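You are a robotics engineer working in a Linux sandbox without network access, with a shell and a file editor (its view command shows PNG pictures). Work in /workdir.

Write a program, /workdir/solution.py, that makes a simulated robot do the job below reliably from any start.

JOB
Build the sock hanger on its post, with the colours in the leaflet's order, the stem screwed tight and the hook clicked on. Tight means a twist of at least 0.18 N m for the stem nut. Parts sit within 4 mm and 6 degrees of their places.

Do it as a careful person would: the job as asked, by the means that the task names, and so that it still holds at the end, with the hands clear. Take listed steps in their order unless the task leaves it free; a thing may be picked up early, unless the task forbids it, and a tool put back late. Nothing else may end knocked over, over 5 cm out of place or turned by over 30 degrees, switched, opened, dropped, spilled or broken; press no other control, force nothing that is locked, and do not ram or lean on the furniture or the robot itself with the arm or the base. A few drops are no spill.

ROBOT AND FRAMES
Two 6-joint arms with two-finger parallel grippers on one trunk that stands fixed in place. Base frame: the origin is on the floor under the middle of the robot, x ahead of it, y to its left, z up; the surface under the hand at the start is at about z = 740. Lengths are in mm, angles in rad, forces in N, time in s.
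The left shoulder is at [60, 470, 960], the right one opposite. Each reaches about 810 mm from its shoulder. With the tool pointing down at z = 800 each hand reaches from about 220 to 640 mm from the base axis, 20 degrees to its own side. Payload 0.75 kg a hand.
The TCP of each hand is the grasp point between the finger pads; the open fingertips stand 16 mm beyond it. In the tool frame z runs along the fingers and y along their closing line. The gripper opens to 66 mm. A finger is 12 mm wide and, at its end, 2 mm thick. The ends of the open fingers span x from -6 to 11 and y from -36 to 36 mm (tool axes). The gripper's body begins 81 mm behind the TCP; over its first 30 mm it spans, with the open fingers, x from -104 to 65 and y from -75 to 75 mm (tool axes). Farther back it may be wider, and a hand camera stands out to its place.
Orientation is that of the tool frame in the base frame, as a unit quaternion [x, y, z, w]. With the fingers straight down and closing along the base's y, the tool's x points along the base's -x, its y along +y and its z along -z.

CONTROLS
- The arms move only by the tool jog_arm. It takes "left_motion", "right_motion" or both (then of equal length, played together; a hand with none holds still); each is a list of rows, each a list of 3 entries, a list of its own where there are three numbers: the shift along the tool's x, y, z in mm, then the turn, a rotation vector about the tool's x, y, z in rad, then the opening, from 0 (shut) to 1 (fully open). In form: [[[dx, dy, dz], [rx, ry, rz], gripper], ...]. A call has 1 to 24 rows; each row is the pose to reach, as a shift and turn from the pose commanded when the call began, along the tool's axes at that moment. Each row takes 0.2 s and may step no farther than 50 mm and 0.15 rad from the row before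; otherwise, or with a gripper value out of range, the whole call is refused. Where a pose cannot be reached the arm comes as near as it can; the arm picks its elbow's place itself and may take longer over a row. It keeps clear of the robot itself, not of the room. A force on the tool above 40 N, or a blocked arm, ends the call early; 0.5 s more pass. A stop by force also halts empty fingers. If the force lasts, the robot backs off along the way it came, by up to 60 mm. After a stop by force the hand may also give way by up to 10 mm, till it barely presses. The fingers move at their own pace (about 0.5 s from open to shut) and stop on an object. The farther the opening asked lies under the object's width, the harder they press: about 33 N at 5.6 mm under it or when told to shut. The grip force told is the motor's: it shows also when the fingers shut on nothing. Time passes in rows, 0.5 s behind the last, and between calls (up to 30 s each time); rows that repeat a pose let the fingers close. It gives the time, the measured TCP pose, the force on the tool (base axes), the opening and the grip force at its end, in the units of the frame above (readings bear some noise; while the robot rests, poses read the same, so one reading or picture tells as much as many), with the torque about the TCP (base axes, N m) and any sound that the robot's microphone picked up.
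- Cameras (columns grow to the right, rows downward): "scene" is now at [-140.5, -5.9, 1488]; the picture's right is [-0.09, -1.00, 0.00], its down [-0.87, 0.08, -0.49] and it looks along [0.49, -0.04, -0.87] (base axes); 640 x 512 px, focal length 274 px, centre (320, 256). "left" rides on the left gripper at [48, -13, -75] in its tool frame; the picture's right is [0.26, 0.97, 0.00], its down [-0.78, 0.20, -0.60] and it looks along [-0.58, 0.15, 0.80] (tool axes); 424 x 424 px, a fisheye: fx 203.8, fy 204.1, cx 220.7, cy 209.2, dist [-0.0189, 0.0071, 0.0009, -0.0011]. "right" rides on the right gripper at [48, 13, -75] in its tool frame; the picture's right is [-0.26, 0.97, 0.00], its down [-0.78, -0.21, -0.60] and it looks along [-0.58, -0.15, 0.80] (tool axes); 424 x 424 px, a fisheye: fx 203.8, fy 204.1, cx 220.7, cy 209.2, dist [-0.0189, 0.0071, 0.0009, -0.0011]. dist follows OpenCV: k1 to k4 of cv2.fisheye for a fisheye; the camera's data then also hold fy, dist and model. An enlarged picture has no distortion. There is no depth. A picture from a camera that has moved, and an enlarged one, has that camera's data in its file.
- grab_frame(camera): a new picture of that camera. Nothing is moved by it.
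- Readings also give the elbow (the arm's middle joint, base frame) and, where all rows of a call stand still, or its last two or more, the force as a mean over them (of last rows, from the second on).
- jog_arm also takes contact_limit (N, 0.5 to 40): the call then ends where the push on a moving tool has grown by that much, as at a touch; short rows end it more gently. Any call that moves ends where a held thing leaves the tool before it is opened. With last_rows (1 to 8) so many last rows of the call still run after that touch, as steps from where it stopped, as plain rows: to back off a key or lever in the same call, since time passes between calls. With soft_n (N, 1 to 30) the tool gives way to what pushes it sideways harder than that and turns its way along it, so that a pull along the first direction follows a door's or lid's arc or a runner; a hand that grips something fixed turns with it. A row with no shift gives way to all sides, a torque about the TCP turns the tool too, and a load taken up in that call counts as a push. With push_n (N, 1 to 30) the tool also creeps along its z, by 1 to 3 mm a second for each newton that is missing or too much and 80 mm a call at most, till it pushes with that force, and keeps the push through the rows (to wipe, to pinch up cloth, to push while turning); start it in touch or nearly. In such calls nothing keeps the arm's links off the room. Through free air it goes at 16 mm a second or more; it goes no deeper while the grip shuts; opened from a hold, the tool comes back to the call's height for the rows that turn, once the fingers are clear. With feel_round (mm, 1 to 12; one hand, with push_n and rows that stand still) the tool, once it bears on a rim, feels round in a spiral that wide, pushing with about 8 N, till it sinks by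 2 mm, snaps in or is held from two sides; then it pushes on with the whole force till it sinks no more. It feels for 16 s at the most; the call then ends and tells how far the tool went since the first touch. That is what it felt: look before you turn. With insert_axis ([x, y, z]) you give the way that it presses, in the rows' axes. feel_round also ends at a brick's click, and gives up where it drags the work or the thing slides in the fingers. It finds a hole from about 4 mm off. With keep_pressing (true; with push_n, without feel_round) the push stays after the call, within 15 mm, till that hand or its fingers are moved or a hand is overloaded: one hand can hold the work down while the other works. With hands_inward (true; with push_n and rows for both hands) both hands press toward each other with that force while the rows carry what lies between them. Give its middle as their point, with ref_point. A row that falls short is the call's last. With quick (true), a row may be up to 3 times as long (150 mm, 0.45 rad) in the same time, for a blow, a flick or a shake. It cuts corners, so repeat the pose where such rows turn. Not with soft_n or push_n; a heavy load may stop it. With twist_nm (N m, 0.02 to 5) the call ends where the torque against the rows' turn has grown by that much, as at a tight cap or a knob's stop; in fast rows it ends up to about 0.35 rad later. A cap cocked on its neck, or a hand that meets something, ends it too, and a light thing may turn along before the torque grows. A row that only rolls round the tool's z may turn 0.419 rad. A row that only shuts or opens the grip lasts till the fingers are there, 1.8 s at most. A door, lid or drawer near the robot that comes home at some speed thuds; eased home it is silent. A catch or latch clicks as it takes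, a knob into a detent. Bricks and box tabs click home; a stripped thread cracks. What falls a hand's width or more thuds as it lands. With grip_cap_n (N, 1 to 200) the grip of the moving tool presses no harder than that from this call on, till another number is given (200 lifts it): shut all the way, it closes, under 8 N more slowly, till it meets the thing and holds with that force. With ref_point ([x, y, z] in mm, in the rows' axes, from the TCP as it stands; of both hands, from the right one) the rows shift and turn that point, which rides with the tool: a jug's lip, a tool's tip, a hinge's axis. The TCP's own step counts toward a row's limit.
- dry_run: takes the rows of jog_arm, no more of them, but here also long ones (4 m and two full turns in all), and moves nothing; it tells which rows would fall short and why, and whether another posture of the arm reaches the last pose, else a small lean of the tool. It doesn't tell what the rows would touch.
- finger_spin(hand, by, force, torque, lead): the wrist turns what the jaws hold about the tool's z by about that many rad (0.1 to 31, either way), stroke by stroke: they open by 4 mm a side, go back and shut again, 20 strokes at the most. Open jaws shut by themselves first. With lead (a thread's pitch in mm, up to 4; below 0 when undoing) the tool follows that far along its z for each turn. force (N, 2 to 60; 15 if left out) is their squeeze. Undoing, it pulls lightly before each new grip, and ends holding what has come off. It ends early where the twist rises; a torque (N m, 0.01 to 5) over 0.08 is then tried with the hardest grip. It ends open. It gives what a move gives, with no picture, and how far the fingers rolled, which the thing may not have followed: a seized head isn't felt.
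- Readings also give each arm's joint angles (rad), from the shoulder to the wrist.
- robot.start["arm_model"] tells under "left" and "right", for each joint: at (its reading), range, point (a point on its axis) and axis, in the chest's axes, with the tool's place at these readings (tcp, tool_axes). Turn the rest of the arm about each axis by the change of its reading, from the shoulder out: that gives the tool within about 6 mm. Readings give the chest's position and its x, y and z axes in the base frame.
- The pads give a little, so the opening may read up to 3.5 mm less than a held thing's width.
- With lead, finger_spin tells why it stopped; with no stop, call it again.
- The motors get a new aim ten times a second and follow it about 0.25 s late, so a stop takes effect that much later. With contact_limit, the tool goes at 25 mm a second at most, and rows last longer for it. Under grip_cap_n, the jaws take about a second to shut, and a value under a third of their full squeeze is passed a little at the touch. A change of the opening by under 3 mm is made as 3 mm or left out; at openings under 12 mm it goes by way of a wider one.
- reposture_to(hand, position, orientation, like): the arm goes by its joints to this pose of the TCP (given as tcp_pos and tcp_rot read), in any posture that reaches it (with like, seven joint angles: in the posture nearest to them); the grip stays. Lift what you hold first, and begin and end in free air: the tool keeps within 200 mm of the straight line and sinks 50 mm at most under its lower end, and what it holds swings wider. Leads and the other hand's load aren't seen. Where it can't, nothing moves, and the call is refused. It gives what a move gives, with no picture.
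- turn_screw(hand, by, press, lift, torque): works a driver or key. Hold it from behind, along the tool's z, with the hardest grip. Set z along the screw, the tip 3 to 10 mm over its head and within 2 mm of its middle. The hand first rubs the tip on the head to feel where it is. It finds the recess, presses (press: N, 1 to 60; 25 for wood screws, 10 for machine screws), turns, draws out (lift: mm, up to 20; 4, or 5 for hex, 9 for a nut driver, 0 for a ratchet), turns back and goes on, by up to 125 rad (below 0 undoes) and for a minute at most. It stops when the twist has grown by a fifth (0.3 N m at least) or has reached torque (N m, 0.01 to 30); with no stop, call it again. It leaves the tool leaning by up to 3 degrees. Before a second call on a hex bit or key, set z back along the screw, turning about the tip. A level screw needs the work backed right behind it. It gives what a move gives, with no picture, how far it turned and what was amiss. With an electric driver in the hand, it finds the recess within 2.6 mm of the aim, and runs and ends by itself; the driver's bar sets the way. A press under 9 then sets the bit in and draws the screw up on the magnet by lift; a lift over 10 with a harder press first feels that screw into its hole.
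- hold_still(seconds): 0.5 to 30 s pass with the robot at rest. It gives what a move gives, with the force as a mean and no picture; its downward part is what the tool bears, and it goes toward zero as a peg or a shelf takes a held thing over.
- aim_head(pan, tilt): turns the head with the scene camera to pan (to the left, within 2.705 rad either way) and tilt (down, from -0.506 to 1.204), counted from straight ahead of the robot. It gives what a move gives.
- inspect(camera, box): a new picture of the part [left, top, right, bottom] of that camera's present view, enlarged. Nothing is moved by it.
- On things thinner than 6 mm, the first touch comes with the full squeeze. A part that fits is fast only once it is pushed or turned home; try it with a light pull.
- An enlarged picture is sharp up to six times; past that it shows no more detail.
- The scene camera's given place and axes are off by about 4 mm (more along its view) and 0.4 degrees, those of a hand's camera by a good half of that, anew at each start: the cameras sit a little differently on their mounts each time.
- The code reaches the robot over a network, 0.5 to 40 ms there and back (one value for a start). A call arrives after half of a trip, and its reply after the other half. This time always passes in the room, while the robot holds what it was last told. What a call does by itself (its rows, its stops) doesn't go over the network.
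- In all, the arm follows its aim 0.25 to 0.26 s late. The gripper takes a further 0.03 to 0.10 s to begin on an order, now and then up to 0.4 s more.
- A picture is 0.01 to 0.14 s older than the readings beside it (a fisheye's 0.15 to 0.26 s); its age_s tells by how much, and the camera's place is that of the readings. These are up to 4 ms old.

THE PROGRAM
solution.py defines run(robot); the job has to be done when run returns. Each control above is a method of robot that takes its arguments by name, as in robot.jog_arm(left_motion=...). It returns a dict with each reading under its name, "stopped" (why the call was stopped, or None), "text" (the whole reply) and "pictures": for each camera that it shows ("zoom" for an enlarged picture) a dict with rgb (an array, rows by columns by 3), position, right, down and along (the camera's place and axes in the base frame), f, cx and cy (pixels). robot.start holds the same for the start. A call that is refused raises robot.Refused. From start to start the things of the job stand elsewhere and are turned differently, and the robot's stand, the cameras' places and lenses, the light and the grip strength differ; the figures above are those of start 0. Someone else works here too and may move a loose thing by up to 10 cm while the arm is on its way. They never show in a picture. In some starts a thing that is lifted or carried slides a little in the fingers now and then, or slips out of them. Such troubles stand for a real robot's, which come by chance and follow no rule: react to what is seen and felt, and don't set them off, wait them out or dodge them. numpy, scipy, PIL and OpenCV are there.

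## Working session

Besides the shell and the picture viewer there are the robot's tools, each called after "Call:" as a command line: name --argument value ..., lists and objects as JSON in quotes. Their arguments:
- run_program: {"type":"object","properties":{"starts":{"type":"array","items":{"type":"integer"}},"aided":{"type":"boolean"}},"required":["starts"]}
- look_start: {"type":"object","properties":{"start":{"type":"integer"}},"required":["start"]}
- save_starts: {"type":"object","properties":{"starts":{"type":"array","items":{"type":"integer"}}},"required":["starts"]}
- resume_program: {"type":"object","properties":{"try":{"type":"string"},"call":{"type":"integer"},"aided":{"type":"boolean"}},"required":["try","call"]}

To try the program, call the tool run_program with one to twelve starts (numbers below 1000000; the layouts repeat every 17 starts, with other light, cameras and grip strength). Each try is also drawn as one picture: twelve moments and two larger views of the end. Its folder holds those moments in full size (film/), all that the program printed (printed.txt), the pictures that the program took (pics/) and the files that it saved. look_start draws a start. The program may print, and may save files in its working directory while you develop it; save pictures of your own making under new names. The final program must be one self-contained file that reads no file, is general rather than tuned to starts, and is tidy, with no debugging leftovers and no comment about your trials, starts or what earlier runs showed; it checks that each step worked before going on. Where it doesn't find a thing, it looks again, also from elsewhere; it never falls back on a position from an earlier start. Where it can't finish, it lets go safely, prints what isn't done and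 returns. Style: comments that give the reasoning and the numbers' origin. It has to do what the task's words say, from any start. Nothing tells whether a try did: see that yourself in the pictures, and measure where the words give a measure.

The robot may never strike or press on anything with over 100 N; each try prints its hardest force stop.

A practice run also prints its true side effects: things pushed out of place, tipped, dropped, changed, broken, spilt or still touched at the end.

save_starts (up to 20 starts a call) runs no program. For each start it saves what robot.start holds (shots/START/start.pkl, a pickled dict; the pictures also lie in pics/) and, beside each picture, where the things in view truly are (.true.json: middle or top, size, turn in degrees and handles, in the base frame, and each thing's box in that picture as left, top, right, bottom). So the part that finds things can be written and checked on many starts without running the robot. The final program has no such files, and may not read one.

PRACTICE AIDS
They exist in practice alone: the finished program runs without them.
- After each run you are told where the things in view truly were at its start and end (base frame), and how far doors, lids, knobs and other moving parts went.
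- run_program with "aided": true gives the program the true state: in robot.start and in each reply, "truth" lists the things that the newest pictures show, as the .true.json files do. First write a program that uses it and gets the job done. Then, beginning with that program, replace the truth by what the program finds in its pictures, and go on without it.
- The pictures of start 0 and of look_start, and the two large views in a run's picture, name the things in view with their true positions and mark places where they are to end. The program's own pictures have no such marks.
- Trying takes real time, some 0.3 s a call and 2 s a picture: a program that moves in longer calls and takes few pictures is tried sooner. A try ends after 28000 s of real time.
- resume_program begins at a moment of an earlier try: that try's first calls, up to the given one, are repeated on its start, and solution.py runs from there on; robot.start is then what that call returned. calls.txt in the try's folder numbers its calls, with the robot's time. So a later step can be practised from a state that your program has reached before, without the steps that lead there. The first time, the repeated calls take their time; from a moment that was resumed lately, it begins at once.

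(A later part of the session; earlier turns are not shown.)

```bash
cd /workdir; cat src/a_*.py src/b_*.py
```

```text
import functools
import itertools

import cv2
import numpy as np
from scipy.linalg import block_diag
from scipy.optimize import least_squares
from scipy.spatial import ConvexHull
from scipy.spatial.transform import Rotation

DEG = np.pi / 180
EX, EY, EZ = np.eye(3)


class Trouble(Exception):
    """A step did not work."""


# ---------------------------------------------------------------------------
# Poses: 4 x 4 matrices (or stacks of them), mm and rad
# ---------------------------------------------------------------------------

def unit(v):
    v = np.asarray(v, float)
    return v / np.maximum(np.linalg.norm(v, axis=-1, keepdims=True), 1e-12)


def norm(v):
    return float(np.linalg.norm(v))


def wrap(angle):
    return (angle + np.pi) % (2 * np.pi) - np.pi


def heading(v):
    return np.arctan2(v[..., 1], v[..., 0])


def polar(r, angle, z=0.0):
    return np.array([r * np.cos(angle), r * np.sin(angle), z])


def shift(x=0.0, y=0.0, z=0.0):
    T = np.eye(4)
    T[:3, 3] = x, y, z
    return T


def rot(axis, angle):
    T = np.zeros(np.shape(angle) + (4, 4)) + np.eye(4)
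    i, j = (axis + 1) % 3, (axis + 2) % 3
    T[..., i, i] = T[..., j, j] = np.cos(angle)
    T[..., j, i] = np.sin(angle)
    T[..., i, j] = -T[..., j, i]
    return T


def rot_x(angle):
    return rot(0, angle)


def rot_y(angle):
    return rot(1, angle)


def rot_z(angle):
    return rot(2, angle)


def pose(R, p):
    T = np.eye(4)
    T[:3, :3], T[:3, 3] = R, p
    return T


def inv(T):
    return np.linalg.inv(T)


def apply(T, P):
    move = T[:3, 3] if T.ndim == 2 else T[..., None, :3, 3]
    return np.asarray(P, float) @ np.swapaxes(T[..., :3, :3], -1, -2) + move


def rotvec(T):
    return Rotation.from_matrix(T[:3, :3]).as_rotvec()


def rotmat(v):
    return cv2.Rodrigues(np.array(v, float))[0]


def nudged(T, d, centre=None):
    """T shifted by d[:3] and turned by d[3:] about a centre (its own origin), in the outer axes."""
    R, centre = rotmat(d[3:]), T[:3, 3] if centre is None else centre
    return pose(R @ T[:3, :3], centre + R @ (T[:3, 3] - centre) + d[:3])


def gap(A, B):
    """The nudge that takes pose A to pose B."""
    return np.r_[B[:3, 3] - A[:3, 3], rotvec(B @ inv(A))]


def angle_between(a, b):
    return float(np.arccos(np.clip(unit(a) @ unit(b), -1, 1)))


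# ---------------------------------------------------------------------------
# Shapes: convex solids (for hiding and clearance) with the edges that a camera sees
# ---------------------------------------------------------------------------

CREASE, OUTLINE, HOLE = 0, 1, 2


class Shape:
    def __init__(self, colour, spacing=1.5, halo=1.0):
        self.colour, self.spacing = colour, spacing
        self.halo = halo                      # margin by which it hides what lies behind it
        self.solids = []                      # planes (normal, offset): inside is n.x <= offset
        self.sharp = np.zeros((0, 9))         # point, tangent, way into a hole (zero if none)
        self.round = np.zeros((0, 7))         # axis point, axis, radius: outline depends on the view
        self.eased = np.zeros((0, 13))        # rounded edge: as round, with the two faces' normals
        self.corners = np.zeros((0, 3))
        self.hulls = []
        self.painted = None                   # how many of the solids have the colour, if not all

    def _along(self, a, b):
        n = max(2, int(norm(b - a) / self.spacing))
        return a + np.outer(np.linspace(0, 1, n + 2)[1:-1], b - a), np.tile(unit(b - a), (n, 1))

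    def line(self, a, b, into=(0, 0, 0)):
        P, T = self._along(np.asarray(a, float), np.asarray(b, float))
        self.sharp = np.vstack([self.sharp, np.c_[P, T, np.tile(into, (len(P), 1))]])
        return self

    def ring(self, r, z, frame=np.eye(4), hole=False):
        a = np.linspace(0, 2 * np.pi, max(12, int(2 * np.pi * r / self.spacing)), endpoint=False)
        out = np.c_[np.cos(a), np.sin(a), 0 * a]
        R = frame[:3, :3].T
        rows = np.c_[apply(frame, r * out + z * EZ), np.cross(EZ, out) @ R, -out @ R * hole]
        self.sharp = np.vstack([self.sharp, rows])
        return self

    def solid(self, points):
        hull = ConvexHull(np.asarray(points, float))
        self.hulls.append(hull)
        self.solids.append(np.unique(hull.equations.round(5), axis=0) * [1, 1, 1, -1])
        self.corners = np.vstack([self.corners, hull.points])
        return self

    def prism(self, outline, z0, z1, frame=np.eye(4), edges="bts"):
        """A convex prism; edges names those to be seen: bottom, top, sides."""
        low, high = (apply(frame, np.c_[outline, np.full(len(outline), z)]) for z in (z0, z1))
        for i in range(len(low)):
            for key, a, b in (("b", low[i - 1], low[i]), ("t", high[i - 1], high[i]),
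                              ("s", low[i], high[i])):
                if key in edges:
                    self.line(a, b)
        return self.solid(np.vstack([low, high]))

    def box(self, x, y, z, frame=np.eye(4), edges="bts"):
        outline = [(x[0], y[0]), (x[1], y[0]), (x[1], y[1]), (x[0], y[1])]
        return self.prism(outline, z[0], z[1], frame, edges)

    def rounded_box(self, x, y, z, r, open_end=None):
        """A box with edges rounded by r; the face (axis, 0 or 1) named open_end has no edges."""
        ends = np.array([x, y, z], float) + [r, -r]
        points = []
        for index in itertools.product((0, 1), repeat=3):
            corner, normals = ends[(0, 1, 2), index], np.diag(2.0 * np.array(index) - 1)
            points += list(corner + r * normals)
            for k in range(3):
                faces = [(j, index[j]) for j in range(3) if j != k]
                if index[k] == 0 and open_end not in faces:
                    P, T = self._along(corner, corner + np.eye(3)[k] * (ends[k, 1] - ends[k, 0]))
                    rest = np.r_[r, normals[faces[0][0]], normals[faces[1][0]]]
                    self.eased = np.vstack([self.eased, np.c_[P, T, np.tile(rest, (len(P), 1))]])
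        return self.solid(points)

    def rod(self, a, b, r):
        P, T = self._along(np.asarray(a, float), np.asarray(b, float))
        self.round = np.vstack([self.round, np.c_[P, T, np.full(len(P), r)]])
        return self

    def cylinder(self, r, z0, z1, frame=np.eye(4), edges="bts"):
        self.prism(polygon(20, r), z0, z1, frame, "")
        for key, z in (("b", z0), ("t", z1)):
            if key in edges:
                self.ring(r, z, frame)
        if "s" in edges:
            self.rod(apply(frame, z0 * EZ), apply(frame, z1 * EZ), r)
        return self

    def skin(self):
        """Points on the surface, 3 mm apart near the origin and sparser farther out."""
        cloud = [self.corners]
        for hull in self.hulls:
            for a, b, c in hull.points[hull.simplices]:
                n = min(24, int(max(norm(b - a), norm(c - a), norm(c - b)) / 3) + 1)
                i, j = np.triu_indices(n + 1)
                cloud.append(a + np.outer(j / n, b - a) + np.outer(i / n, c - b))
        cloud = np.vstack(cloud)
        cell = 3 * 2 ** np.floor(np.log2(1 + np.linalg.norm(cloud, axis=1, keepdims=True) / 25))
        first = np.unique(np.c_[np.floor(cloud / cell), cell], axis=0, return_index=True)[1]
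        return np.vstack([cloud[first], self.corners[::max(1, len(self.corners) // 100)]])

    def distance(self, P, most):
        """How far the points (a column each) lie outside the shape at least; most for those far from it."""
        far = np.full(P.shape[1], most, np.float32)
        for hull, planes in zip(self.hulls, self.solids):
            low, high = np.float32([hull.min_bound, hull.max_bound])[..., None]
            boxed = np.sqrt((np.maximum(np.maximum(low - P, P - high), 0) ** 2).sum(0))
            near = np.nonzero(boxed < far)[0]
            outside = (np.float32(planes[:, :3]) @ P[:, near] - np.float32(planes[:, 3:])).max(0)
            far[near] = np.minimum(far[near], np.where(boxed[near] > 0, np.maximum(outside, boxed[near]), outside))
        return far

    def blocks(self, eye, P, grow=0.0, beyond=False):
        """Which sight lines from eye to the points (or on past them) meet the shape."""
        hit = np.zeros(len(P), bool)
        for planes in self.solids:
            room = planes[:, 3] + grow - planes[:, :3] @ eye
            rate = (P - eye) @ planes[:, :3].T
            t = room / np.where(np.abs(rate) < 1e-9, 1e-9, rate)
            enter = np.where(rate <= -1e-9, t, 0).max(1)
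            leave = np.where(rate > -1e-9, t, np.inf).min(1)
            # A camera is not hidden by its own housing.
            hit |= (enter < (leave if beyond else np.minimum(leave, 1))) & (room.min() < 0)
        return hit

    def edges(self, eye):
        """Edge points seen from eye: place, way across the edge (outward), and kind."""
        C, A, r = self.round[:, :3], self.round[:, 3:6], self.round[:, 6:]
        to_eye = eye - C - A * ((eye - C) * A).sum(1, keepdims=True)
        k = np.minimum(r / np.maximum(np.linalg.norm(to_eye, axis=1, keepdims=True), 1e-6), 0.9)
        near, side = C + r * k * unit(to_eye), r * np.sqrt(1 - k * k) * np.cross(A, unit(to_eye))
        # A glossy face seen at under 11 degrees mirrors the room: the colour ends where it begins.
        facing = (self.eased[:, 7:].reshape(-1, 2, 3) * unit(eye - self.eased[:, None, :3])).sum(2)
        E, facing = self.eased[facing.max(1) > 0.2], facing[facing.max(1) > 0.2][..., None]
        faces = E[:, 7:].reshape(-1, 2, 3)
        share = np.where(facing.prod(1, keepdims=True) < 0, np.abs(facing[:, ::-1]), 1)
        P = np.vstack([self.sharp[:, :3], near + side, near - side,
                       E[:, :3] + E[:, 6:7] * unit((faces * share).sum(1))])
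        tangent = np.vstack([self.sharp[:, 3:6], A, A, E[:, 3:6]])
        into, mirror = np.zeros((2, len(P), 3))
        into[:len(self.sharp)] = self.sharp[:, 6:]
        mirror[len(P) - len(E):] = (faces * ((facing > 0) & (facing <= 0.2))).sum(1)
        across = np.cross(tangent, unit(P - eye))
        seen = ~self.blocks(eye, P, -0.15) & (np.linalg.norm(across, axis=1) > 0.1)
        P, across, into, mirror = P[seen], unit(across[seen]), into[seen], mirror[seen]
        ahead, behind = (self.blocks(eye, P + s * across, beyond=True) for s in (0.7, -0.7))
        kind = np.where(into.any(1), HOLE, np.where((ahead != behind) | mirror.any(1), OUTLINE, CREASE))
        turn = np.where((into - mirror).any(1), (across * (into - mirror)).sum(1) > 0, ahead)
        return P, np.where(turn[:, None], -across, across), kind


def polygon(n, r, start=0.0):
    a = start + np.arange(n) * 2 * np.pi / n
    return r * np.c_[np.cos(a), np.sin(a)]


# ---------------------------------------------------------------------------
# Pictures
# ---------------------------------------------------------------------------

# Chroma (ln R/G, ln B/G) is left alone by shading, while sheen and overexposure pale it. So
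# each colour is a line from pale to deep, sampled from pictures in many lights.
CHROMA = {"blue": [(-0.03, 0.17), (-0.52, 0.42), (-1.0, 0.65)],
          "teal": [(-0.28, -0.06), (-1.6, 0.0)],
          "green": [(-0.15, -0.3), (-0.55, -0.58), (-0.9, -0.9)],
          "yellow": [(0.02, -0.52), (0.1, -0.85), (0.24, -1.2), (0.2, -2.0)],
          "pink": [(0.22, 0.06), (0.5, 0.22), (0.85, 0.15)],
          "white": [(-0.02, 0.02), (0.09, -0.14)],
          "wood": [(0.06, -0.28), (0.25, -0.38), (0.48, -0.66)],
          "brick": [(0.36, -0.24), (0.7, -0.35)]}
CHROMA_STEP, CHROMA_ZERO = 0.02, 100


def chroma_tables():
    """For each colour, its share of every chroma: the nearer its line, the larger."""
    grid = (np.stack(np.meshgrid(*[np.arange(160)] * 2), -1) - CHROMA_ZERO) * CHROMA_STEP
    pull = {}
    for name, line in CHROMA.items():
        line, far = np.array(line), []
        for a, b in zip(line, line[1:]):
            t = np.clip((grid - a) @ (b - a) / ((b - a) @ (b - a)), 0, 1)
            far.append(((grid - a - t[..., None] * (b - a)) ** 2).sum(2))
        pull[name] = 1 / (np.min(far, 0) + 0.04 ** 2) ** 2
    return {name: (p / sum(pull.values())).astype(np.float32) for name, p in pull.items()}


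CHROMA_TABLES = chroma_tables()


class View:
    """A distortion-free picture; camera is its pose (right, down, along) in the frame in use."""

    def __init__(self, picture):
        self.rgb = np.asarray(picture["rgb"], np.float32)
        self.f = float(picture["f"])
        self.centre = np.array([picture["cx"], picture["cy"]], float) - 0.5
        axes = np.array([picture[k] for k in ("right", "down", "along")], float).T
        self.camera = pose(Rotation.from_matrix(axes).as_matrix(), picture["position"])
        self.size = np.array(self.rgb.shape[1::-1])
        self.smooth = cv2.GaussianBlur(self.rgb, (0, 0), 0.9)
        self.hiders = []                      # the gripper that carries the camera
        self._likeness = {}

    def project(self, P):
        Q = apply(inv(self.camera), P)
        return self.f * Q[..., :2] / np.maximum(Q[..., 2:], 1e-3) + self.centre

    def on_level(self, uv, z):
        """Where the pixels' sight lines meet the level z."""
        flat = (np.asarray(uv, float) - self.centre) / self.f
        way = np.concatenate([flat, np.ones_like(flat[..., :1])], -1) @ self.camera[:3, :3].T
        return self.camera[:3, 3] + way * (z - self.camera[2, 3]) / way[..., 2:]

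    def inside(self, uv, margin=3):
        return ((uv >= margin) & (uv < self.size - 1 - margin)).all(-1)

    def covered(self, things):
        """Per pixel, 1 where one of these (shape, pose) shows."""
        mask = np.zeros(self.rgb.shape[:2], np.float32)
        for shape, T in things + self.hiders:
            for hull in shape.hulls:
                P = apply(T, hull.points)
                if apply(inv(self.camera), P)[:, 2].min() > 10:
                    cv2.fillConvexPoly(mask, cv2.convexHull(self.project(P).round().astype(np.int32)), 1)
        return mask

    def likeness(self, colour):
        """Per pixel, 0 to 1: how much it looks like that colour."""
        if colour not in self._likeness:
            L = np.log(self.smooth + 6)
            dark = 1 / (1 + (self.smooth.max(2) / 75) ** 8)
            table = CHROMA_TABLES[{"red wood": "wood", "black": "white"}.get(colour, colour)]
            like = sample(table, (L[..., ::2] - L[..., 1:2]) / CHROMA_STEP + CHROMA_ZERO)
            if colour in ("white", "black"):              # neither has a chroma
                like = like * (1 - dark) if colour == "white" else dark
            if colour == "red wood" and like.max() > 0.5:  # its ln R/B is 0.23 above the table's
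                red = L[..., 0] - L[..., 2]
                like *= np.clip((red - np.median(red[like > 0.5]) - 0.06) / 0.12, 0, 1)
            self._likeness[colour] = like.astype(np.float32)
        return self._likeness[colour]


def sample(image, uv):
    uv = uv.astype(np.float32)
    return cv2.remap(image, uv[..., 0], uv[..., 1], cv2.INTER_LINEAR, borderMode=cv2.BORDER_REPLICATE)


# ---------------------------------------------------------------------------
# Fitting a shape's edges to pictures
# ---------------------------------------------------------------------------

class Trace:
    """The shape's visible edge points in one view, and the picture's edges across each of them."""

    def __init__(self, shape, T, view, hiders):
        eye = view.camera[:3, 3]
        P, across, kind = shape.edges(apply(inv(T), eye))
        W = apply(T, P)
        keep = view.inside(view.project(W)) & (apply(inv(view.camera), W)[:, 2] > 15)
        for other, at in list(hiders) + view.hiders:
            keep &= ~other.blocks(apply(inv(at), eye), apply(inv(at), W), other.halo)
        self.view, self.colour = view, shape.colour
        self.P, self.kind, W, across = P[keep], kind[keep], W[keep], across[keep] @ T[:3, :3].T
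        self.uv = view.project(W)
        along = unit(view.project(W + 0.1 * unit(np.cross(across, W - eye))) - self.uv)
        self.normal = along[:, ::-1] * [1, -1]
        self.normal *= np.sign(((view.project(W + 0.1 * across) - self.uv) * self.normal).sum(1))[:, None]
        self.along = along
        # Blur and sheen make an outline swell or shrink: by this many pixels, likely within 0.25 mm.
        self.swell, self.swell_size = 0.0, 0.25 * view.f / max(norm(T[:3, 3] - eye), 1)

    def search(self, reach):
        """Find the colour steps within reach pixels, each with a weight for how well it suits."""
        s = np.arange(-reach - 4, reach + 5)
        line = self.uv[:, None] + s[:, None] * self.normal[:, None]
        rgb = sum(sample(self.view.smooth, line + k * self.along[:, None]) for k in (-2, 0, 2)) / 3
        step = (rgb[:, 2:] - rgb[:, :-2]) / 2
        strength = np.linalg.norm(step, axis=2)
        before, at, after = strength[:, 2:-4], strength[:, 3:-3], strength[:, 4:-2]
        peak = (at >= before) & (at > after)
        self.offset = s[4:-4] + 0.5 * (before - after) / np.minimum(before - 2 * at + after, -1e-6) * peak
        contrast = at / (np.linalg.norm(rgb[:, 4:-4], axis=2) + 30)
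        like = sample(self.view.likeness(self.colour), line)
        inner, outer = like[:, 1:-7], like[:, 7:-1]
        kind = self.kind[:, None]
        suits = np.where(kind == OUTLINE, inner * (1 - 0.8 * outer),
                         np.where(kind == HOLE, outer * (step[:, 3:-3].sum(2) > 0), 0.6 * inner * outer))
        full = np.where(kind == CREASE, 0.012, 0.025)     # contrast per pixel of a clear edge
        self.weight = peak * suits * contrast ** 2 / (contrast ** 2 + full ** 2)

    def residuals(self, T, sigma, centre):
        """Per point: how far its edge lies off, how sure that is, and the effect of a nudge of T."""
        camera = self.view.camera
        W = apply(T, self.P)
        Q = apply(inv(camera), W)
        moved = ((self.view.project(W) - self.uv) * self.normal).sum(1)
        off = self.offset - (moved + self.swell * (self.kind == OUTLINE))[:, None]
        w = self.weight * np.exp(-0.5 * (off / sigma) ** 2)
        total = w.sum(1)
        slope = np.c_[self.normal, -(self.normal * Q[:, :2]).sum(1) / Q[:, 2]] * self.view.f / Q[:, 2:]
        slope = slope @ camera[:3, :3].T
        return ((w * off).sum(1) / (total + 1e-9), total / (total + 0.2),
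                np.c_[slope, np.cross(W - centre, slope)])

    def best_shifts(self, reach, count):
        """The picture shifts, up to reach pixels, that lay the most edge points on fitting edges."""
        k = 3                                             # a third of the size is fine enough here
        small = lambda image: cv2.resize(image, None, fx=1 / k, fy=1 / k, interpolation=cv2.INTER_AREA)
        like = small(self.view.likeness(self.colour))
        light = np.log(small(self.view.smooth).mean(2) + 10)
        n = int(reach / k) + 1
        slopes = [[np.pad(g, n + 1) for g in np.gradient(cv2.GaussianBlur(image, (0, 0), 1.0))[::-1]]
                  for image in (like, light)]
        like = np.pad(cv2.dilate(like, np.ones((3, 3))), n + 1)
        score = np.zeros((2 * n + 1, 2 * n + 1))
        for (u, v), (nu, nv), kind in zip(((self.uv - 1) / k).round().astype(int) + 1, self.normal, self.kind):
            part = np.s_[v:v + 2 * n + 1, u:u + 2 * n + 1]
            gu, gv = slopes[int(kind != OUTLINE)]
            rise = gu[part] * nu + gv[part] * nv
            if kind == OUTLINE:
                score += np.clip(-rise / 0.15, -0.3, 1)
            elif kind == HOLE:
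                score += np.clip(rise / 0.10, -0.3, 1) * like[part]
            else:
                score += 0.2 * np.clip(np.abs(rise) / 0.03, 0, 1) * like[part]
        v, u = np.nonzero(score == cv2.dilate(score, np.ones((5, 5))))
        order = np.argsort(-score[v, u])[:count]
        return [k * np.array([u[i] - n, v[i] - n], float) for i in order]


def spread(mm, deg, T=np.eye(4), centre=None):
    """The covariance of a nudge about a centre, from standard deviations along and about T's axes."""
    B = np.kron(np.eye(2), T[:3, :3])
    if centre is not None:
        B[:3, 3:] = np.cross(B[3:, 3:].T, centre - T[:3, 3]).T
    return B @ np.diag(np.r_[np.broadcast_to(mm, 3), np.broadcast_to(deg, 3) * DEG] ** 2.0) @ B.T


def adjust(bodies, hiders, views, covs, centre, start=None, sigmas=(8, 4, 2, 1.2)):
    """Find the nudges about a centre that lay the bodies' edges on the pictures' edges.

    There is one unknown nudge for each covariance in covs. Bodies and hiders are (shape, pose,
    mix) and views (view, mix), where mix tells which of the nudges move that thing. The window
    in which edges count narrows from round to round. Returns the nudges and, by body and
    view, the share of the edge points that fit and their number.
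    """
    n, prior = len(covs), np.linalg.inv(block_diag(*covs))
    x = np.zeros((n, 6)) if start is None else np.array(start, float)
    for sigma in sigmas:
        traces = []
        for v, (view, riding) in enumerate(views):
            things = [(shape, nudged(T, np.subtract(mix, riding) @ x, centre)) for shape, T, mix in bodies + hiders]
            for b, (shape, T, mix) in enumerate(bodies):
                trace = Trace(*things[b], view, things[:b] + things[b + 1:])
                if len(trace.P) > 5:
                    trace.search(int(3 * sigma) + 2)
                    traces.append((b, v, trace, T, np.subtract(mix, riding)))
        shares, counts = np.zeros((2, len(bodies), len(views)))
        for _ in range(5):
            # Each trace's swell is one more unknown.
            H = block_diag(prior, np.diag([trace.swell_size ** -2 for _, _, trace, _, _ in traces]))
            g = -H @ np.r_[x.ravel(), [trace.swell for _, _, trace, _, _ in traces]]
            for k, (b, v, trace, T, mix) in enumerate(traces):
                off, sure, J = trace.residuals(nudged(T, mix @ x, centre), sigma, centre)
                outline = trace.kind == OUTLINE
                J = np.c_[np.kron(mix[None], J), np.outer(outline, np.eye(len(traces))[k])]
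                # Errors along an edge go together: a view counts as some 40 independent points.
                w = sure * min(1.0, 40 / len(off)) / (0.5 * sigma) ** 2
                H += J.T @ (J * w[:, None])
                g += J.T @ (w * off)
                counts[b, v] = (trace.kind != CREASE).sum()
                shares[b, v] = sure[trace.kind != CREASE].sum() / (counts[b, v] + 5)
            step = np.linalg.solve(H, g)
            x = x + step[:6 * n].reshape(n, 6)
            for (_, _, trace, _, _), change in zip(traces, step[6 * n:]):
                trace.swell += change
    return x, shares, counts


class Fit:
    """A fitted pose, the share of its edge points that lie on picture edges, and their number."""

    def __init__(self, T, score, points):
        self.T, self.score, self.points = T, score, points


def refine(shape, guess, cov, views, hiders=(), start=np.zeros(6), sigmas=(8, 4, 2, 1.2)):
    """Fit one shape to pictures; cov is how unsure the guess is.

    The first camera is taken as known, and the others to 0.4 mm and 0.15 degrees against it.
    """
    mixes = np.eye(len(views))
    x, shares, counts = adjust([(shape, guess, mixes[0])], [(s, T, 0 * mixes[0]) for s, T in hiders],
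                               list(zip(views, mixes * (1 - mixes[0]))), [cov] + [spread(0.4, 0.15)] * (len(views) - 1),
                               guess[:3, 3], np.outer(mixes[0], start), sigmas)
    return Fit(nudged(guess, x[0]), float((shares * counts).sum() / max(counts.sum(), 1)), int(counts.sum()))


def locate(shape, guess, cov, views, hiders=(), reach=0.0, tries=3, sigmas=(8, 4, 2, 1.2)):
    """Like refine, but first looks up to reach mm round the guess in the first view."""
    view, starts = views[0], [np.zeros(6)]
    trace = Trace(shape, guess, view, hiders)
    if reach and len(trace.P) > 5:
        per_px = apply(inv(view.camera) @ guess, trace.P.mean(0))[2] / view.f
        # Each shift in the picture is made by the likeliest nudge that gives it.
        across = np.c_[view.camera[:3, :2].T, np.zeros((2, 3))]
        gain = cov @ across.T @ np.linalg.inv(across @ cov @ across.T)
        starts += [gain @ s * per_px for s in trace.best_shifts(reach / per_px, tries)]
    return max((refine(shape, guess, cov, views, hiders, start, sigmas) for start in starts),
               key=lambda fit: fit.score * min(1.0, fit.points / max(1, 0.5 * len(trace.P))) ** 0.5)


def search(shape, rests, views, hiders, area, count=3):
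    """Fits of a shape that lies somewhere in an area (x and y ranges), the best first.

    rests are the ways it can lie: (pose, turns about the vertical). For each, the pictures are
    laid flat at its height and matched with its outline from above, at 2 mm a pixel.
    """
    grid = np.stack(np.meshgrid(*[np.arange(*ends, 2.0) for ends in area]), -1)
    likes = [view.likeness(shape.colour) * (1 - view.covered(hiders)) for view in views]
    hulls, fits = shape.hulls[:shape.painted], []
    for rest, turns in rests:
        body = apply(rest, np.vstack([hull.points for hull in hulls]))
        middle = (body.min(0) + body.max(0)) / 2
        points = np.dstack([grid, np.full(grid.shape[:2], middle[2])])
        plan = np.max([sample(like, view.project(points)) * view.inside(view.project(points))
                       for view, like in zip(views, likes)], 0)
        n = int(np.linalg.norm((body - middle)[:, :2], axis=1).max() / 2) + 8
        poses, matches = [rot_z(turn) @ shift(*-middle[:2]) @ rest for turn in turns], []
        for T in poses:
            inner = np.zeros((2 * n + 1, 2 * n + 1), np.uint8)
            for hull in hulls:
                corners = (apply(T, hull.points)[:, :2] / 2 + n).round().astype(np.int32)
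                cv2.fillConvexPoly(inner, cv2.convexHull(corners), 1)
            band = cv2.dilate(inner, np.ones((13, 13))) - cv2.dilate(inner, np.ones((5, 5)))
            matches.append(cv2.filter2D(plan, -1, inner / inner.sum() - 0.8 * band / band.sum(),
                                        borderType=cv2.BORDER_CONSTANT))
        matches = np.array(matches)
        for _ in range(count):
            k, v, u = np.unravel_index(matches.argmax(), matches.shape)
            if matches[k, v, u] < 0.25:
                break
            # Near this place, only the same thing turned well away is worth another try.
            alike = np.abs(wrap(np.array(turns) - turns[k])) < 50 * DEG
            matches[alike, max(v - n // 2, 0):v + n // 2, max(u - n // 2, 0):u + n // 2] = 0
            guess = shift(*grid[v, u]) @ poses[k]
            view = min(views, key=lambda w: np.abs(w.project(points[v, u]) / w.size - 0.5).max())
            cov = spread([8, 8, 1.5], [1.5, 1.5, 8], shift(*points[v, u]), guess[:3, 3])
            fits.append(locate(shape, guess, cov, [view], hiders, 12, 1, (6, 3, 2, 1.2)))
    return sorted(fits, key=lambda fit: -fit.score)
```

```bash
cd /workdir; cat src/c_*.py src/d_*.py
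```

```text
# ---------------------------------------------------------------------------
# Arm kinematics; the lengths follow from the joint points in robot.start["arm_model"]
# ---------------------------------------------------------------------------

UPPER_ARM, FOREARM, WRIST_TO_TCP, UPPER_BEND = 305.94, 300.0, 199.7, 0.1974
# The joints' ranges less a margin. The wrist stays bent, since its neighbours spin round
# when it passes through straight, and so does the elbow (0.197 is straight).
JOINT_LOW = np.array([-2.9, -1.7, 0.34, -2.9, 0.22, -3.02])
JOINT_HIGH = np.array([2.9, 1.15, 3.0, 2.9, 2.12, 3.02])


def shoulder(side):
    """side is +1 for the right arm and -1 for the left, whose rolling joints count the other way."""
    return np.array([60.0, -470.0 * side, 960.0])


def joint_frames(side, q):
    q = np.moveaxis(np.asarray(q, float), -1, 0)
    waist = shift(*shoulder(side)) @ rot_z(side * q[0])
    elbow = waist @ rot_y(q[1] + UPPER_BEND) @ shift(z=UPPER_ARM) @ rot_y(q[2] - UPPER_BEND)
    wrist = elbow @ rot_z(side * q[3]) @ shift(z=FOREARM) @ rot_y(q[4])
    return waist, elbow, wrist, wrist @ rot_z(side * q[5]) @ shift(z=WRIST_TO_TCP)


def forward(side, q):
    return joint_frames(side, q)[3]


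def jacobian(side, q):
    waist, elbow, wrist, tool = joint_frames(side, q)
    joints = ((waist, 2, side), (waist, 1, 1), (elbow, 1, 1), (elbow, 2, side), (wrist, 1, 1), (wrist, 2, side))
    axes = np.array([F[:3, k] * sign for F, k, sign in joints])
    levers = np.array([tool[:3, 3] - F[:3, 3] for F, _, _ in joints])
    return np.c_[np.cross(axes, levers), axes].T


def inverse(side, T):
    """The elbow-up joint angles for T; beyond reach, those of the stretched arm."""
    w = T[..., :3, 3] - WRIST_TO_TCP * T[..., :3, 2] - shoulder(side)
    d = np.linalg.norm(w, axis=-1)
    down = np.arccos(w[..., 2] / d)
    upper = down - np.arccos(np.clip((UPPER_ARM ** 2 + d * d - FOREARM ** 2) / (2 * UPPER_ARM * d), -1, 1))
    fore = down + np.arccos(np.clip((FOREARM ** 2 + d * d - UPPER_ARM ** 2) / (2 * FOREARM * d), -1, 1))
    M = rot_y(-fore) @ rot_z(-heading(w)) @ T
    return np.stack([side * heading(w), upper - UPPER_BEND, fore - upper + UPPER_BEND,
                     side * np.arctan2(M[..., 1, 2], M[..., 0, 2]), np.arccos(np.clip(M[..., 2, 2], -1, 1)),
                     side * np.arctan2(M[..., 2, 1], -M[..., 2, 0])], -1)


def joint_room(q):
    return np.minimum(q - JOINT_LOW, JOINT_HIGH - q).min(-1)


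def tool_at(p, towards, lean):
    """Fingers down at p, leaning by lean towards a heading; the camera is on the side they lean from."""
    return shift(*p) @ rot_z(towards) @ rot_y(np.pi - lean)


def eased(rows):
    """Shares 0..1 of a move that takes so many rows at full pace; a long one starts and ends slower."""
    n = max(1, int(np.ceil(rows)))
    steps = np.r_[0.5, np.ones(n - 1), 0.5] if n > 2 else np.ones(n)
    return np.cumsum(steps) / steps.sum()


# ---------------------------------------------------------------------------
# One hand: true poses in, rows out
# ---------------------------------------------------------------------------

FULL_OPENING = 66.0
# What makes the true pose differ from the one read: six joint zeros, the sag of the three
# pitching joints, and what the fingertips leave unknown of the camera's seat (shift and turn).
# Their likely sizes:
ERROR_SIZES = np.r_[np.array([1.2, 1.2, 1.2, 2.5, 2.5, 2.5, 0.4, 0.4, 0.4]) * DEG, [0.7] * 3, [0.25 * DEG] * 3]
# How far a joint's command has to lead it (rad) to keep it sliding against its friction,
# backward and forward, as measured in free air. Each hand refines its own copy as it goes.
SLIDING_LEAD = np.array([[-0.003, -0.033, -0.014, -0.002, -0.004, -0.002],
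                         [0.003, -0.003, 0.002, 0.002, 0.001, 0.002]])
LEAD_PLAY = np.array([0.003, 0.015, 0.01, 0.001, 0.004, 0.001])
STIFFNESS = np.array([80, 300, 260, 45, 45, 10])      # N m per rad that a joint trails its command


class Link:
    """The robot's calls, and the newest reply that had readings."""

    def __init__(self, robot):
        self.robot, self.reply = robot, robot.start
        self.heard = ""                       # the sounds picked up since this was last cleared

    def call(self, name, **arguments):
        try:
            self.reply = getattr(self.robot, name)(**arguments)
        except self.robot.Refused as refusal:
            raise Trouble(f"{name} was refused: {refusal}")
        self.heard += str(self.reply.get("heard", ""))
        if self.reply.get("heard") or self.reply["stopped"]: say('HEARD', self.reply.get("heard"), self.reply["stopped"])  # DEV
        return self.reply

    def enlarge(self, camera, uv, margin, least):
        """An enlarged picture that holds these pixels of the camera, at least least pixels high."""
        size = np.array(self.robot.start["pictures"][camera]["rgb"].shape[1::-1], float)
        low, high = np.clip(uv.min(0) - margin, 0, size), np.clip(uv.max(0) + margin, 0, size)
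        half = size / 2 * min(1.0, max(((high - low) / size).max(), least / size[1]))
        middle = np.clip((low + high) / 2, half, size - half)
        box = np.r_[middle - half, middle + half].round().astype(int).tolist()
        return View(self.robot.inspect(camera=camera, box=box)["pictures"]["zoom"])


class Hand:
    def __init__(self, link, name):
        self.link, self.name, self.side = link, name, 1 if name == "right" else -1
        self.errors = np.zeros(len(ERROR_SIZES))
        self.fix = np.eye(4)                  # what the cameras add to the error model at this place
        self.lead = SLIDING_LEAD.copy()
        self.command = None                   # the commanded pose, while it is known
        self.opening = self.width
        self.load = self.grasp = None         # the thing in the fingers, and how it was taken
        self.lens = link.reply["pictures"][name]
        self.mount = inv(self.reading) @ View(self.lens).camera
        self.seat = np.zeros(6)               # the camera's nudge on its mount, as the fingertips show it

    def told(self, key):
        return self.link.reply[f"{self.name}_{key}"]

    @property
    def width(self):
        return float(self.told("grip_width"))

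    def shut_on(self, width):
        """Whether the fingers are shut on a thing this wide; the pads give by up to 3.5 mm."""
        return -4.0 < self.width - width < 1.5

    @property
    def reading(self):
        return pose(Rotation.from_quat(self.told("tcp_rot")).as_matrix(), self.told("tcp_pos"))

    @property
    def joints(self):
        """The joint readings, sharpened by the TCP reading, which has the finer digits."""
        q = np.delete(np.array(self.told("joint angles"), float), 2)
        J = jacobian(self.side, q)[:3] / 0.1
        miss = (self.reading[:3, 3] - forward(self.side, q)[:3, 3]) / 0.1
        return q + np.linalg.solve(J.T @ J + np.eye(6) / 0.0006 ** 2, J.T @ miss)

    def offsets(self, q, errors=None):
        errors = self.errors if errors is None else errors
        pitch = np.cumsum(q[..., [1, 2, 4]], -1) + [UPPER_BEND, 0, 0]
        return errors[:6] + (np.sin(pitch) * errors[6:9]) @ np.eye(6)[[1, 2, 4]]

    def pose_at(self, q):
        return self.fix @ forward(self.side, q + self.offsets(q))

    def joints_for(self, T):
        q = inverse(self.side, inv(self.fix) @ T)
        return q - self.offsets(q - self.offsets(q))

    def room(self, T):
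        """By how much (rad) the joints stay inside their limits at T; below 0 it is out of reach."""
        q = self.joints_for(T)
        return np.minimum(joint_room(q), joint_room(q + self.offsets(q) * [0, 0, 1, 0, 0, 0]))

    @property
    def at(self):
        return self.pose_at(self.joints)

    @property
    def gripper(self):
        return gripper_shape(round(self.width)), self.at

    def true_camera(self, q, given, errors):
        return (forward(self.side, q + self.offsets(q, errors)) @ inv(forward(self.side, q))
                @ given @ nudged(np.eye(4), self.seat + errors[9:]))

    @property
    def eye(self):
        """The camera's true pose in the tool frame."""
        return self.mount @ nudged(np.eye(4), self.seat + self.errors[9:])

    # -- pictures -----------------------------------------------------------

    def pixels(self, P):
        """Fisheye pixels of points given in the tool frame."""
        Q = apply(inv(self.eye), P)
        angle = np.arctan2(np.hypot(Q[:, 0], Q[:, 1]), Q[:, 2])
        angle = angle * (1 + self.lens["dist"][0] * angle ** 2 + self.lens["dist"][1] * angle ** 4)
        return unit(Q[:, :2]) * (self.lens["f"] * angle)[:, None] + [self.lens["cx"], self.lens["cy"]]

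    def look(self, points, margin=12):
        """An enlarged picture round the points. Its camera is the true one, not the one given."""
        uv = self.pixels(apply(inv(self.at), np.atleast_2d(points)))
        view = self.link.enlarge(self.name, uv, margin, 75)
        view.given, view.joints = view.camera, self.joints
        view.camera = self.fix @ self.true_camera(view.joints, view.given, self.errors)
        view.hiders = [self.gripper]
        return view

    # -- motion -------------------------------------------------------------

    def aim(self, q):
        """Command these joint angles outright, which also tells the pose that rows count from."""
        self.command = None
        T = forward(self.side, np.maximum(q, [-9, -9, UPPER_BEND + 0.07, -9, -9, -9]))
        self.link.call("reposture_to", hand=self.name, position=T[:3, 3].tolist(),
                       orientation=Rotation.from_matrix(T[:3, :3]).as_quat().tolist(),
                       like=list(self.told("joint angles")))
        self.command = T

    def commanded(self):
        """The commanded pose. No reading tells it, so after a stop it is set anew where the hand is."""
        if self.command is None:
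            self.aim(self.joints + self.lead.mean(0))
        return self.command

    def send(self, poses, **options):
        """Command these poses (as the motors count), a row each. Returns why it stopped, or None."""
        for start in range(0, len(poses), 24):
            chunk = poses[start:start + 24]
            rows = [[S[:3, 3].tolist(), rotvec(S).tolist(), float(np.clip(self.opening / FULL_OPENING, 0, 1))]
                    for S in inv(self.commanded()) @ chunk]
            stopped = self.link.call("jog_arm", **{self.name + "_motion": rows}, **options)["stopped"]
            self.command = None if stopped or "push_n" in options else chunk[-1]
            if stopped:
                return stopped
        return None

    def play(self, aims, **options):
        """Command these joint angles, with more rows put in where a step is too long for one."""
        poses, last = [], self.commanded()
        for T in forward(self.side, np.maximum(aims, [-9, -9, UPPER_BEND + 0.07, -9, -9, -9])):
            d = gap(last, T)
            n = int(max(norm(d[:3]) / 48, norm(d[3:]) / 0.145)) + 1
            poses += [nudged(last, d * (i + 1) / n) for i in range(n)]
            last = T
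        return self.send(poses, **options)

    def leading(self, path):
        """The commands that take the joints along a path, each led by what its friction takes."""
        way = np.clip(np.diff(np.vstack([self.joints, path]), axis=0) / 0.0004, -1, 1)
        middle = self.lead.mean(0)
        return path + middle + way * (self.lead[1] - middle), way[-1]

    def follow(self, path, **options):
        """Move along a path of joint angles through free air, and learn from where it ends."""
        aims, way = self.leading(np.array(path))
        # Joints left under load creep on, so the command ends in the middle of their friction.
        stopped = self.play(np.vstack([aims, aims[-1], path[-1] + self.lead.mean(0)]), **options)
        if stopped:
            raise Trouble(f"the {self.name} arm was stopped: {stopped}")
        miss = path[-1] - self.joints
        for j in np.nonzero((np.abs(way) == 1) & (np.abs(miss) < 0.02))[0]:
            self.lead[int(way[j] > 0), j] += 0.5 * np.clip(miss[j], -0.004, 0.004)
        self.lead = np.clip(self.lead, SLIDING_LEAD - LEAD_PLAY, SLIDING_LEAD + LEAD_PLAY)

    def line(self, target, pace=20.0, start=None):
        """Joint angles along the straight way to target, pace mm a row at most, eased at both ends."""
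        start = self.at if start is None else start
        d = gap(start, target)
        shares = eased(max(norm(d[:3]) / pace, norm(d[3:]) / (0.004 * pace + 0.02)))
        return self.joints_for(np.array([nudged(start, d * s) for s in shares]))

    def swing(self, a, b, pace=40.0):
        """From joint angles a to b with every joint turning evenly: it keeps within reach and limits."""
        marks = forward(self.side, np.linspace(a, b, 7))
        steps = np.array([gap(A, B) for A, B in zip(marks, marks[1:])])
        rows = 6 * max(np.linalg.norm(steps[:, :3], axis=1).max() / pace,
                       np.linalg.norm(steps[:, 3:], axis=1).max() / (0.0035 * pace))
        return a + np.outer(eased(rows), b - a)

    def settle(self, target, tolerance=0.7, tries=4):
        """Small moves until the TCP reads within tolerance of target. Returns what is left (mm)."""
        for _ in range(tries):
            d = gap(self.at, target)
            if norm(d[:3]) < tolerance and norm(d[3:]) < (0.3 + 0.5 * tolerance) * DEG:
                break
            self.aim(self.leading(self.joints_for(target)[None])[0][0])
        return norm(gap(self.at, target)[:3])

    def bear(self, q, force, point):
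        """With the tool blocked at the joint angles q, push with this force through a point.

        A command that merely lay beyond the work would also shove it sideways and twist it.
        """
        J = jacobian(self.side, q)
        torques = J.T @ np.r_[force, np.cross(point - self.pose_at(q)[:3, 3], force)] / 1000
        way, middle = np.sign(np.linalg.solve(J, np.r_[force, 0, 0, 0])), self.lead.mean(0)
        return self.play(np.tile(q + middle + way * (self.lead[1] - middle) + torques / STIFFNESS, (3, 1)))

    def relax(self):
        """Stop pressing: command the pose that the hand has."""
        self.play((self.joints + self.lead.mean(0))[None])

    def grip(self, opening):
        self.opening = opening
        self.send([self.commanded()] * 3)


# ---------------------------------------------------------------------------
# The parts; their sizes are fitted to enlarged pictures from several sides
# ---------------------------------------------------------------------------

TABLE = 740.0
TABLE_FRONT, TABLE_SIDE = 230.0, 650.0    # from the post that is screwed to it to the table's edges
HUB_LEVEL = 823.0             # the hub's top face, which is the origin of its frame
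SOCKET_RADIUS, SOCKET_HALF = 30.55, 6.27
BOSS_TOP, STUD_RADIUS, STUD_TOP = 14.4, 3.85, 48.0
# A peg arm's origin lies on its tenon's axis, level with the bar's underside; x runs along the bar.
BAR_END, BAR_TOP, BAR_HALF, TENON = 138.0, 14.0, 6.0, 22.0
STAR_RADIUS = SOCKET_RADIUS + BAR_END
# Disc, nut and hook have their origin at the mouth of their hole and z along it.
DISC_RADIUS, DISC_PLATE, DISC_BOSS, DISC_TOP = 40.0, 3.6, 14.0, 18.0
NUT_RADIUS, NUT_BODY, NUT_COLLAR, NUT_TOP = 14.2, (20.0, 46.0), 52.0, 66.0
CAP_RADIUS, CAP_TOP, WIRE_RADIUS, LOOP_RADIUS, LOOP_MIDDLE = 9.0, 22.0, 3.7, 20.4, 66.5
COLOURS = ("blue", "green", "yellow", "pink")


def hub_shape():
    hub = Shape("white")
    hub.prism(polygon(8, 41 / np.cos(22.5 * DEG), 22.5 * DEG), -20, 0, edges="ts")
    hub.cylinder(15.9, 0, BOSS_TOP).cylinder(STUD_RADIUS, BOSS_TOP, STUD_TOP, edges="st")
    for k in range(8):
        square = polygon(4, SOCKET_HALF * 2 ** 0.5, 45 * DEG) + [SOCKET_RADIUS, 0]
        square = apply(rot_z(k * 45 * DEG), np.c_[square, np.zeros(4)])
        for a, b in zip(square, np.roll(square, 1, 0)):
            hub.line(a, b, unit(square.mean(0) - (a + b) / 2))
    return hub


def post_shape():
    """The cup that holds the hub, and the foot plate under it, in the hub's frame."""
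    post = Shape("wood").prism(polygon(8, 50 / np.cos(22.5 * DEG), 22.5 * DEG), -83, -20, edges="")
    return post.box((-56, 56), (-56, 56), (-83, -72), edges="")


def arm_shape(colour):
    arm = Shape(colour, 1.2)
    arm.rounded_box((-BAR_HALF, BAR_END), (-BAR_HALF, BAR_HALF), (0, BAR_TOP), 0.8)
    arm.rounded_box((-BAR_HALF, BAR_HALF), (-BAR_HALF, BAR_HALF), (-TENON, 1.5), 0.8, (2, 1))
    arm.painted = 2
    for x in (69, 123):                                   # the two clothes pegs
        arm.box((x - 7, x + 7), (-10, 10), (-58, -3), edges="")
    return arm


def rack_shape():
    """The stretch of a rack that belongs to one peg arm, in that arm's frame."""
    rack = Shape("wood").box((-19, 19), (-22, 22), (-72, -1.5), edges="")
    return rack.box((-26, 96), (-22, 22), (-72, -60), edges="")


def board_shape():
    """The small board with two upright pins that lies about on the table."""
    board = Shape("red wood").box((-35, 35), (-75, 75), (0, 8), edges="t")
    board.painted = 1
    for y in (-40, 40):
        board.cylinder(4, 8, 23, shift(y=y), "")
    return board


def disc_shape():
    disc = Shape("white").cylinder(DISC_RADIUS, 0, DISC_PLATE, edges="bt")
    return disc.cylinder(DISC_BOSS, DISC_PLATE, DISC_TOP, edges="ts").ring(4.4, DISC_TOP, hole=True)


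def nut_shape():
    nut = Shape("teal", 1.0).cylinder(10.9, 0, NUT_BODY[0], edges="bs").ring(3.8, 0, hole=True)
    nut.cylinder(NUT_RADIUS, *NUT_BODY, edges="s").ring(13.7, NUT_BODY[0]).ring(13.7, NUT_BODY[1])
    return nut.cylinder(8.4, NUT_BODY[1], NUT_COLLAR, edges="ts").cylinder(3.9, NUT_COLLAR, NUT_TOP, edges="ts")


def hook_shape():
    """The wire leaves the cap along z, bends off towards x and curls back over the axis."""
    hook = Shape("white", 1.0).cylinder(CAP_RADIUS, 0, CAP_TOP)
    a = np.linspace(60, 302, 10) * DEG
    wire = np.vstack([CAP_TOP * EZ, 35.7 * EZ, LOOP_MIDDLE * EZ + LOOP_RADIUS * np.c_[np.sin(a), 0 * a, -np.cos(a)]])
    for a, b in zip(wire, wire[1:]):
        along = unit(b - a)
        hook.cylinder(WIRE_RADIUS, 0, norm(b - a), pose(np.c_[np.cross(EY, along), EY, along], a), "s")
    return hook


@functools.lru_cache(None)
def gripper_shape(width):
    """Fingers, rail, wrist and both cameras in the tool frame, as the other hand's camera shows them."""
    gripper = Shape("white", halo=1.5)
    levels = ((16, (-1.4, 8), (0, 2)), (-55, (-30, 26), (6.8, 28)), (-75, (-30, 26), (6.8, 35)))
    for s in (1, -1):
        gripper.solid([(x, s * (width / 2 + y), z) for z, xs, ys in levels for x in xs for y in ys])
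    gripper.box((-24, 24), (-77, 77), (-104, -77), edges="")
    gripper.box((-42, 30), (-40, 40), (-200, -77), edges="")
    gripper.box((-112, -42), (-24, 24), (-142, -90), edges="")
    return gripper.box((30, 64), (-25, 25), (-100, -78), edges="")


def fingertip_shape(width):
    """The last 25 mm of both fingers, exactly enough to tell how the hand's own camera sits."""
    tips = Shape("black", 0.8)
    for s in (1, -1):
        end, root = ([(x, s * (width / 2 + y), z) for x in xs for y in ys[::int(np.sign(x))]]
                     for z, xs, ys in ((15.5, (-1.4, 8), (0, 2)), (-9.5, (-10.1, 12.3), (2.4, 15))))
        for k in range(4):
            tips.line(end[k - 1], end[k]).line(end[k], root[k])
        tips.solid(end + root)
    return tips


HUB, POST, RACK, BOARD = hub_shape(), post_shape(), rack_shape(), board_shape()
DISC, NUT, HOOK = disc_shape(), nut_shape(), hook_shape()
# The leaflet is an A3 sheet that leans back by 30 degrees; x runs up the sheet from its foot.
LEAFLET = Shape("white", 5.0).box((0, 300), (-212, 212), (-2, 0), edges="t")
LEAFLET_LEAN = rot_y(-60 * DEG)
# The table's top, the black platform and the arms' feet on it.
FURNITURE = Shape("wood").box((-500, 1200), (-900, 900), (500, TABLE), edges="")
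FURNITURE.box((-500, 175), (-900, 900), (TABLE, 835), edges="")
FURNITURE.box((-40, 140), (395, 545), (835, 1000), edges="").box((-40, 140), (-545, -395), (835, 1000), edges="")
FOREARM_SHAPE = Shape("white").box((-45, 45), (-45, 45), (-40, FOREARM), edges="")
ARMS = {colour: arm_shape(colour) for colour in COLOURS}

# The ways each part can lie: a pose, and the turns about the vertical that make a difference.
ALL_ROUND = np.arange(0, 360, 10) * DEG
HUB_RESTS = [(shift(z=HUB_LEVEL), [0.0])]
RACK_LEVEL, DROOP = 809.5, 2 * DEG            # in a rack an arm droops, and points away from the robot
RACK_RESTS = [(shift(z=RACK_LEVEL) @ rot_y(DROOP), np.arange(-75, 76, 5) * DEG)]
FALLEN_RESTS = [(shift(z=TABLE + 7) @ rot_x(s * 90 * DEG), np.arange(0, 360, 6) * DEG) for s in (1, -1)]
BOARD_RESTS = [(shift(z=TABLE), np.arange(0, 180, 6) * DEG)]
DISC_RESTS = [(shift(z=TABLE), [0.0])]
NUT_RESTS = [(shift(z=TABLE + NUT_RADIUS) @ rot_y(90 * DEG), ALL_ROUND)]
HOOK_RESTS = [(shift(z=TABLE + CAP_RADIUS + 1) @ rot_y(94 * DEG) @ rot_z(s * 90 * DEG), ALL_ROUND) for s in (1, -1)]
```

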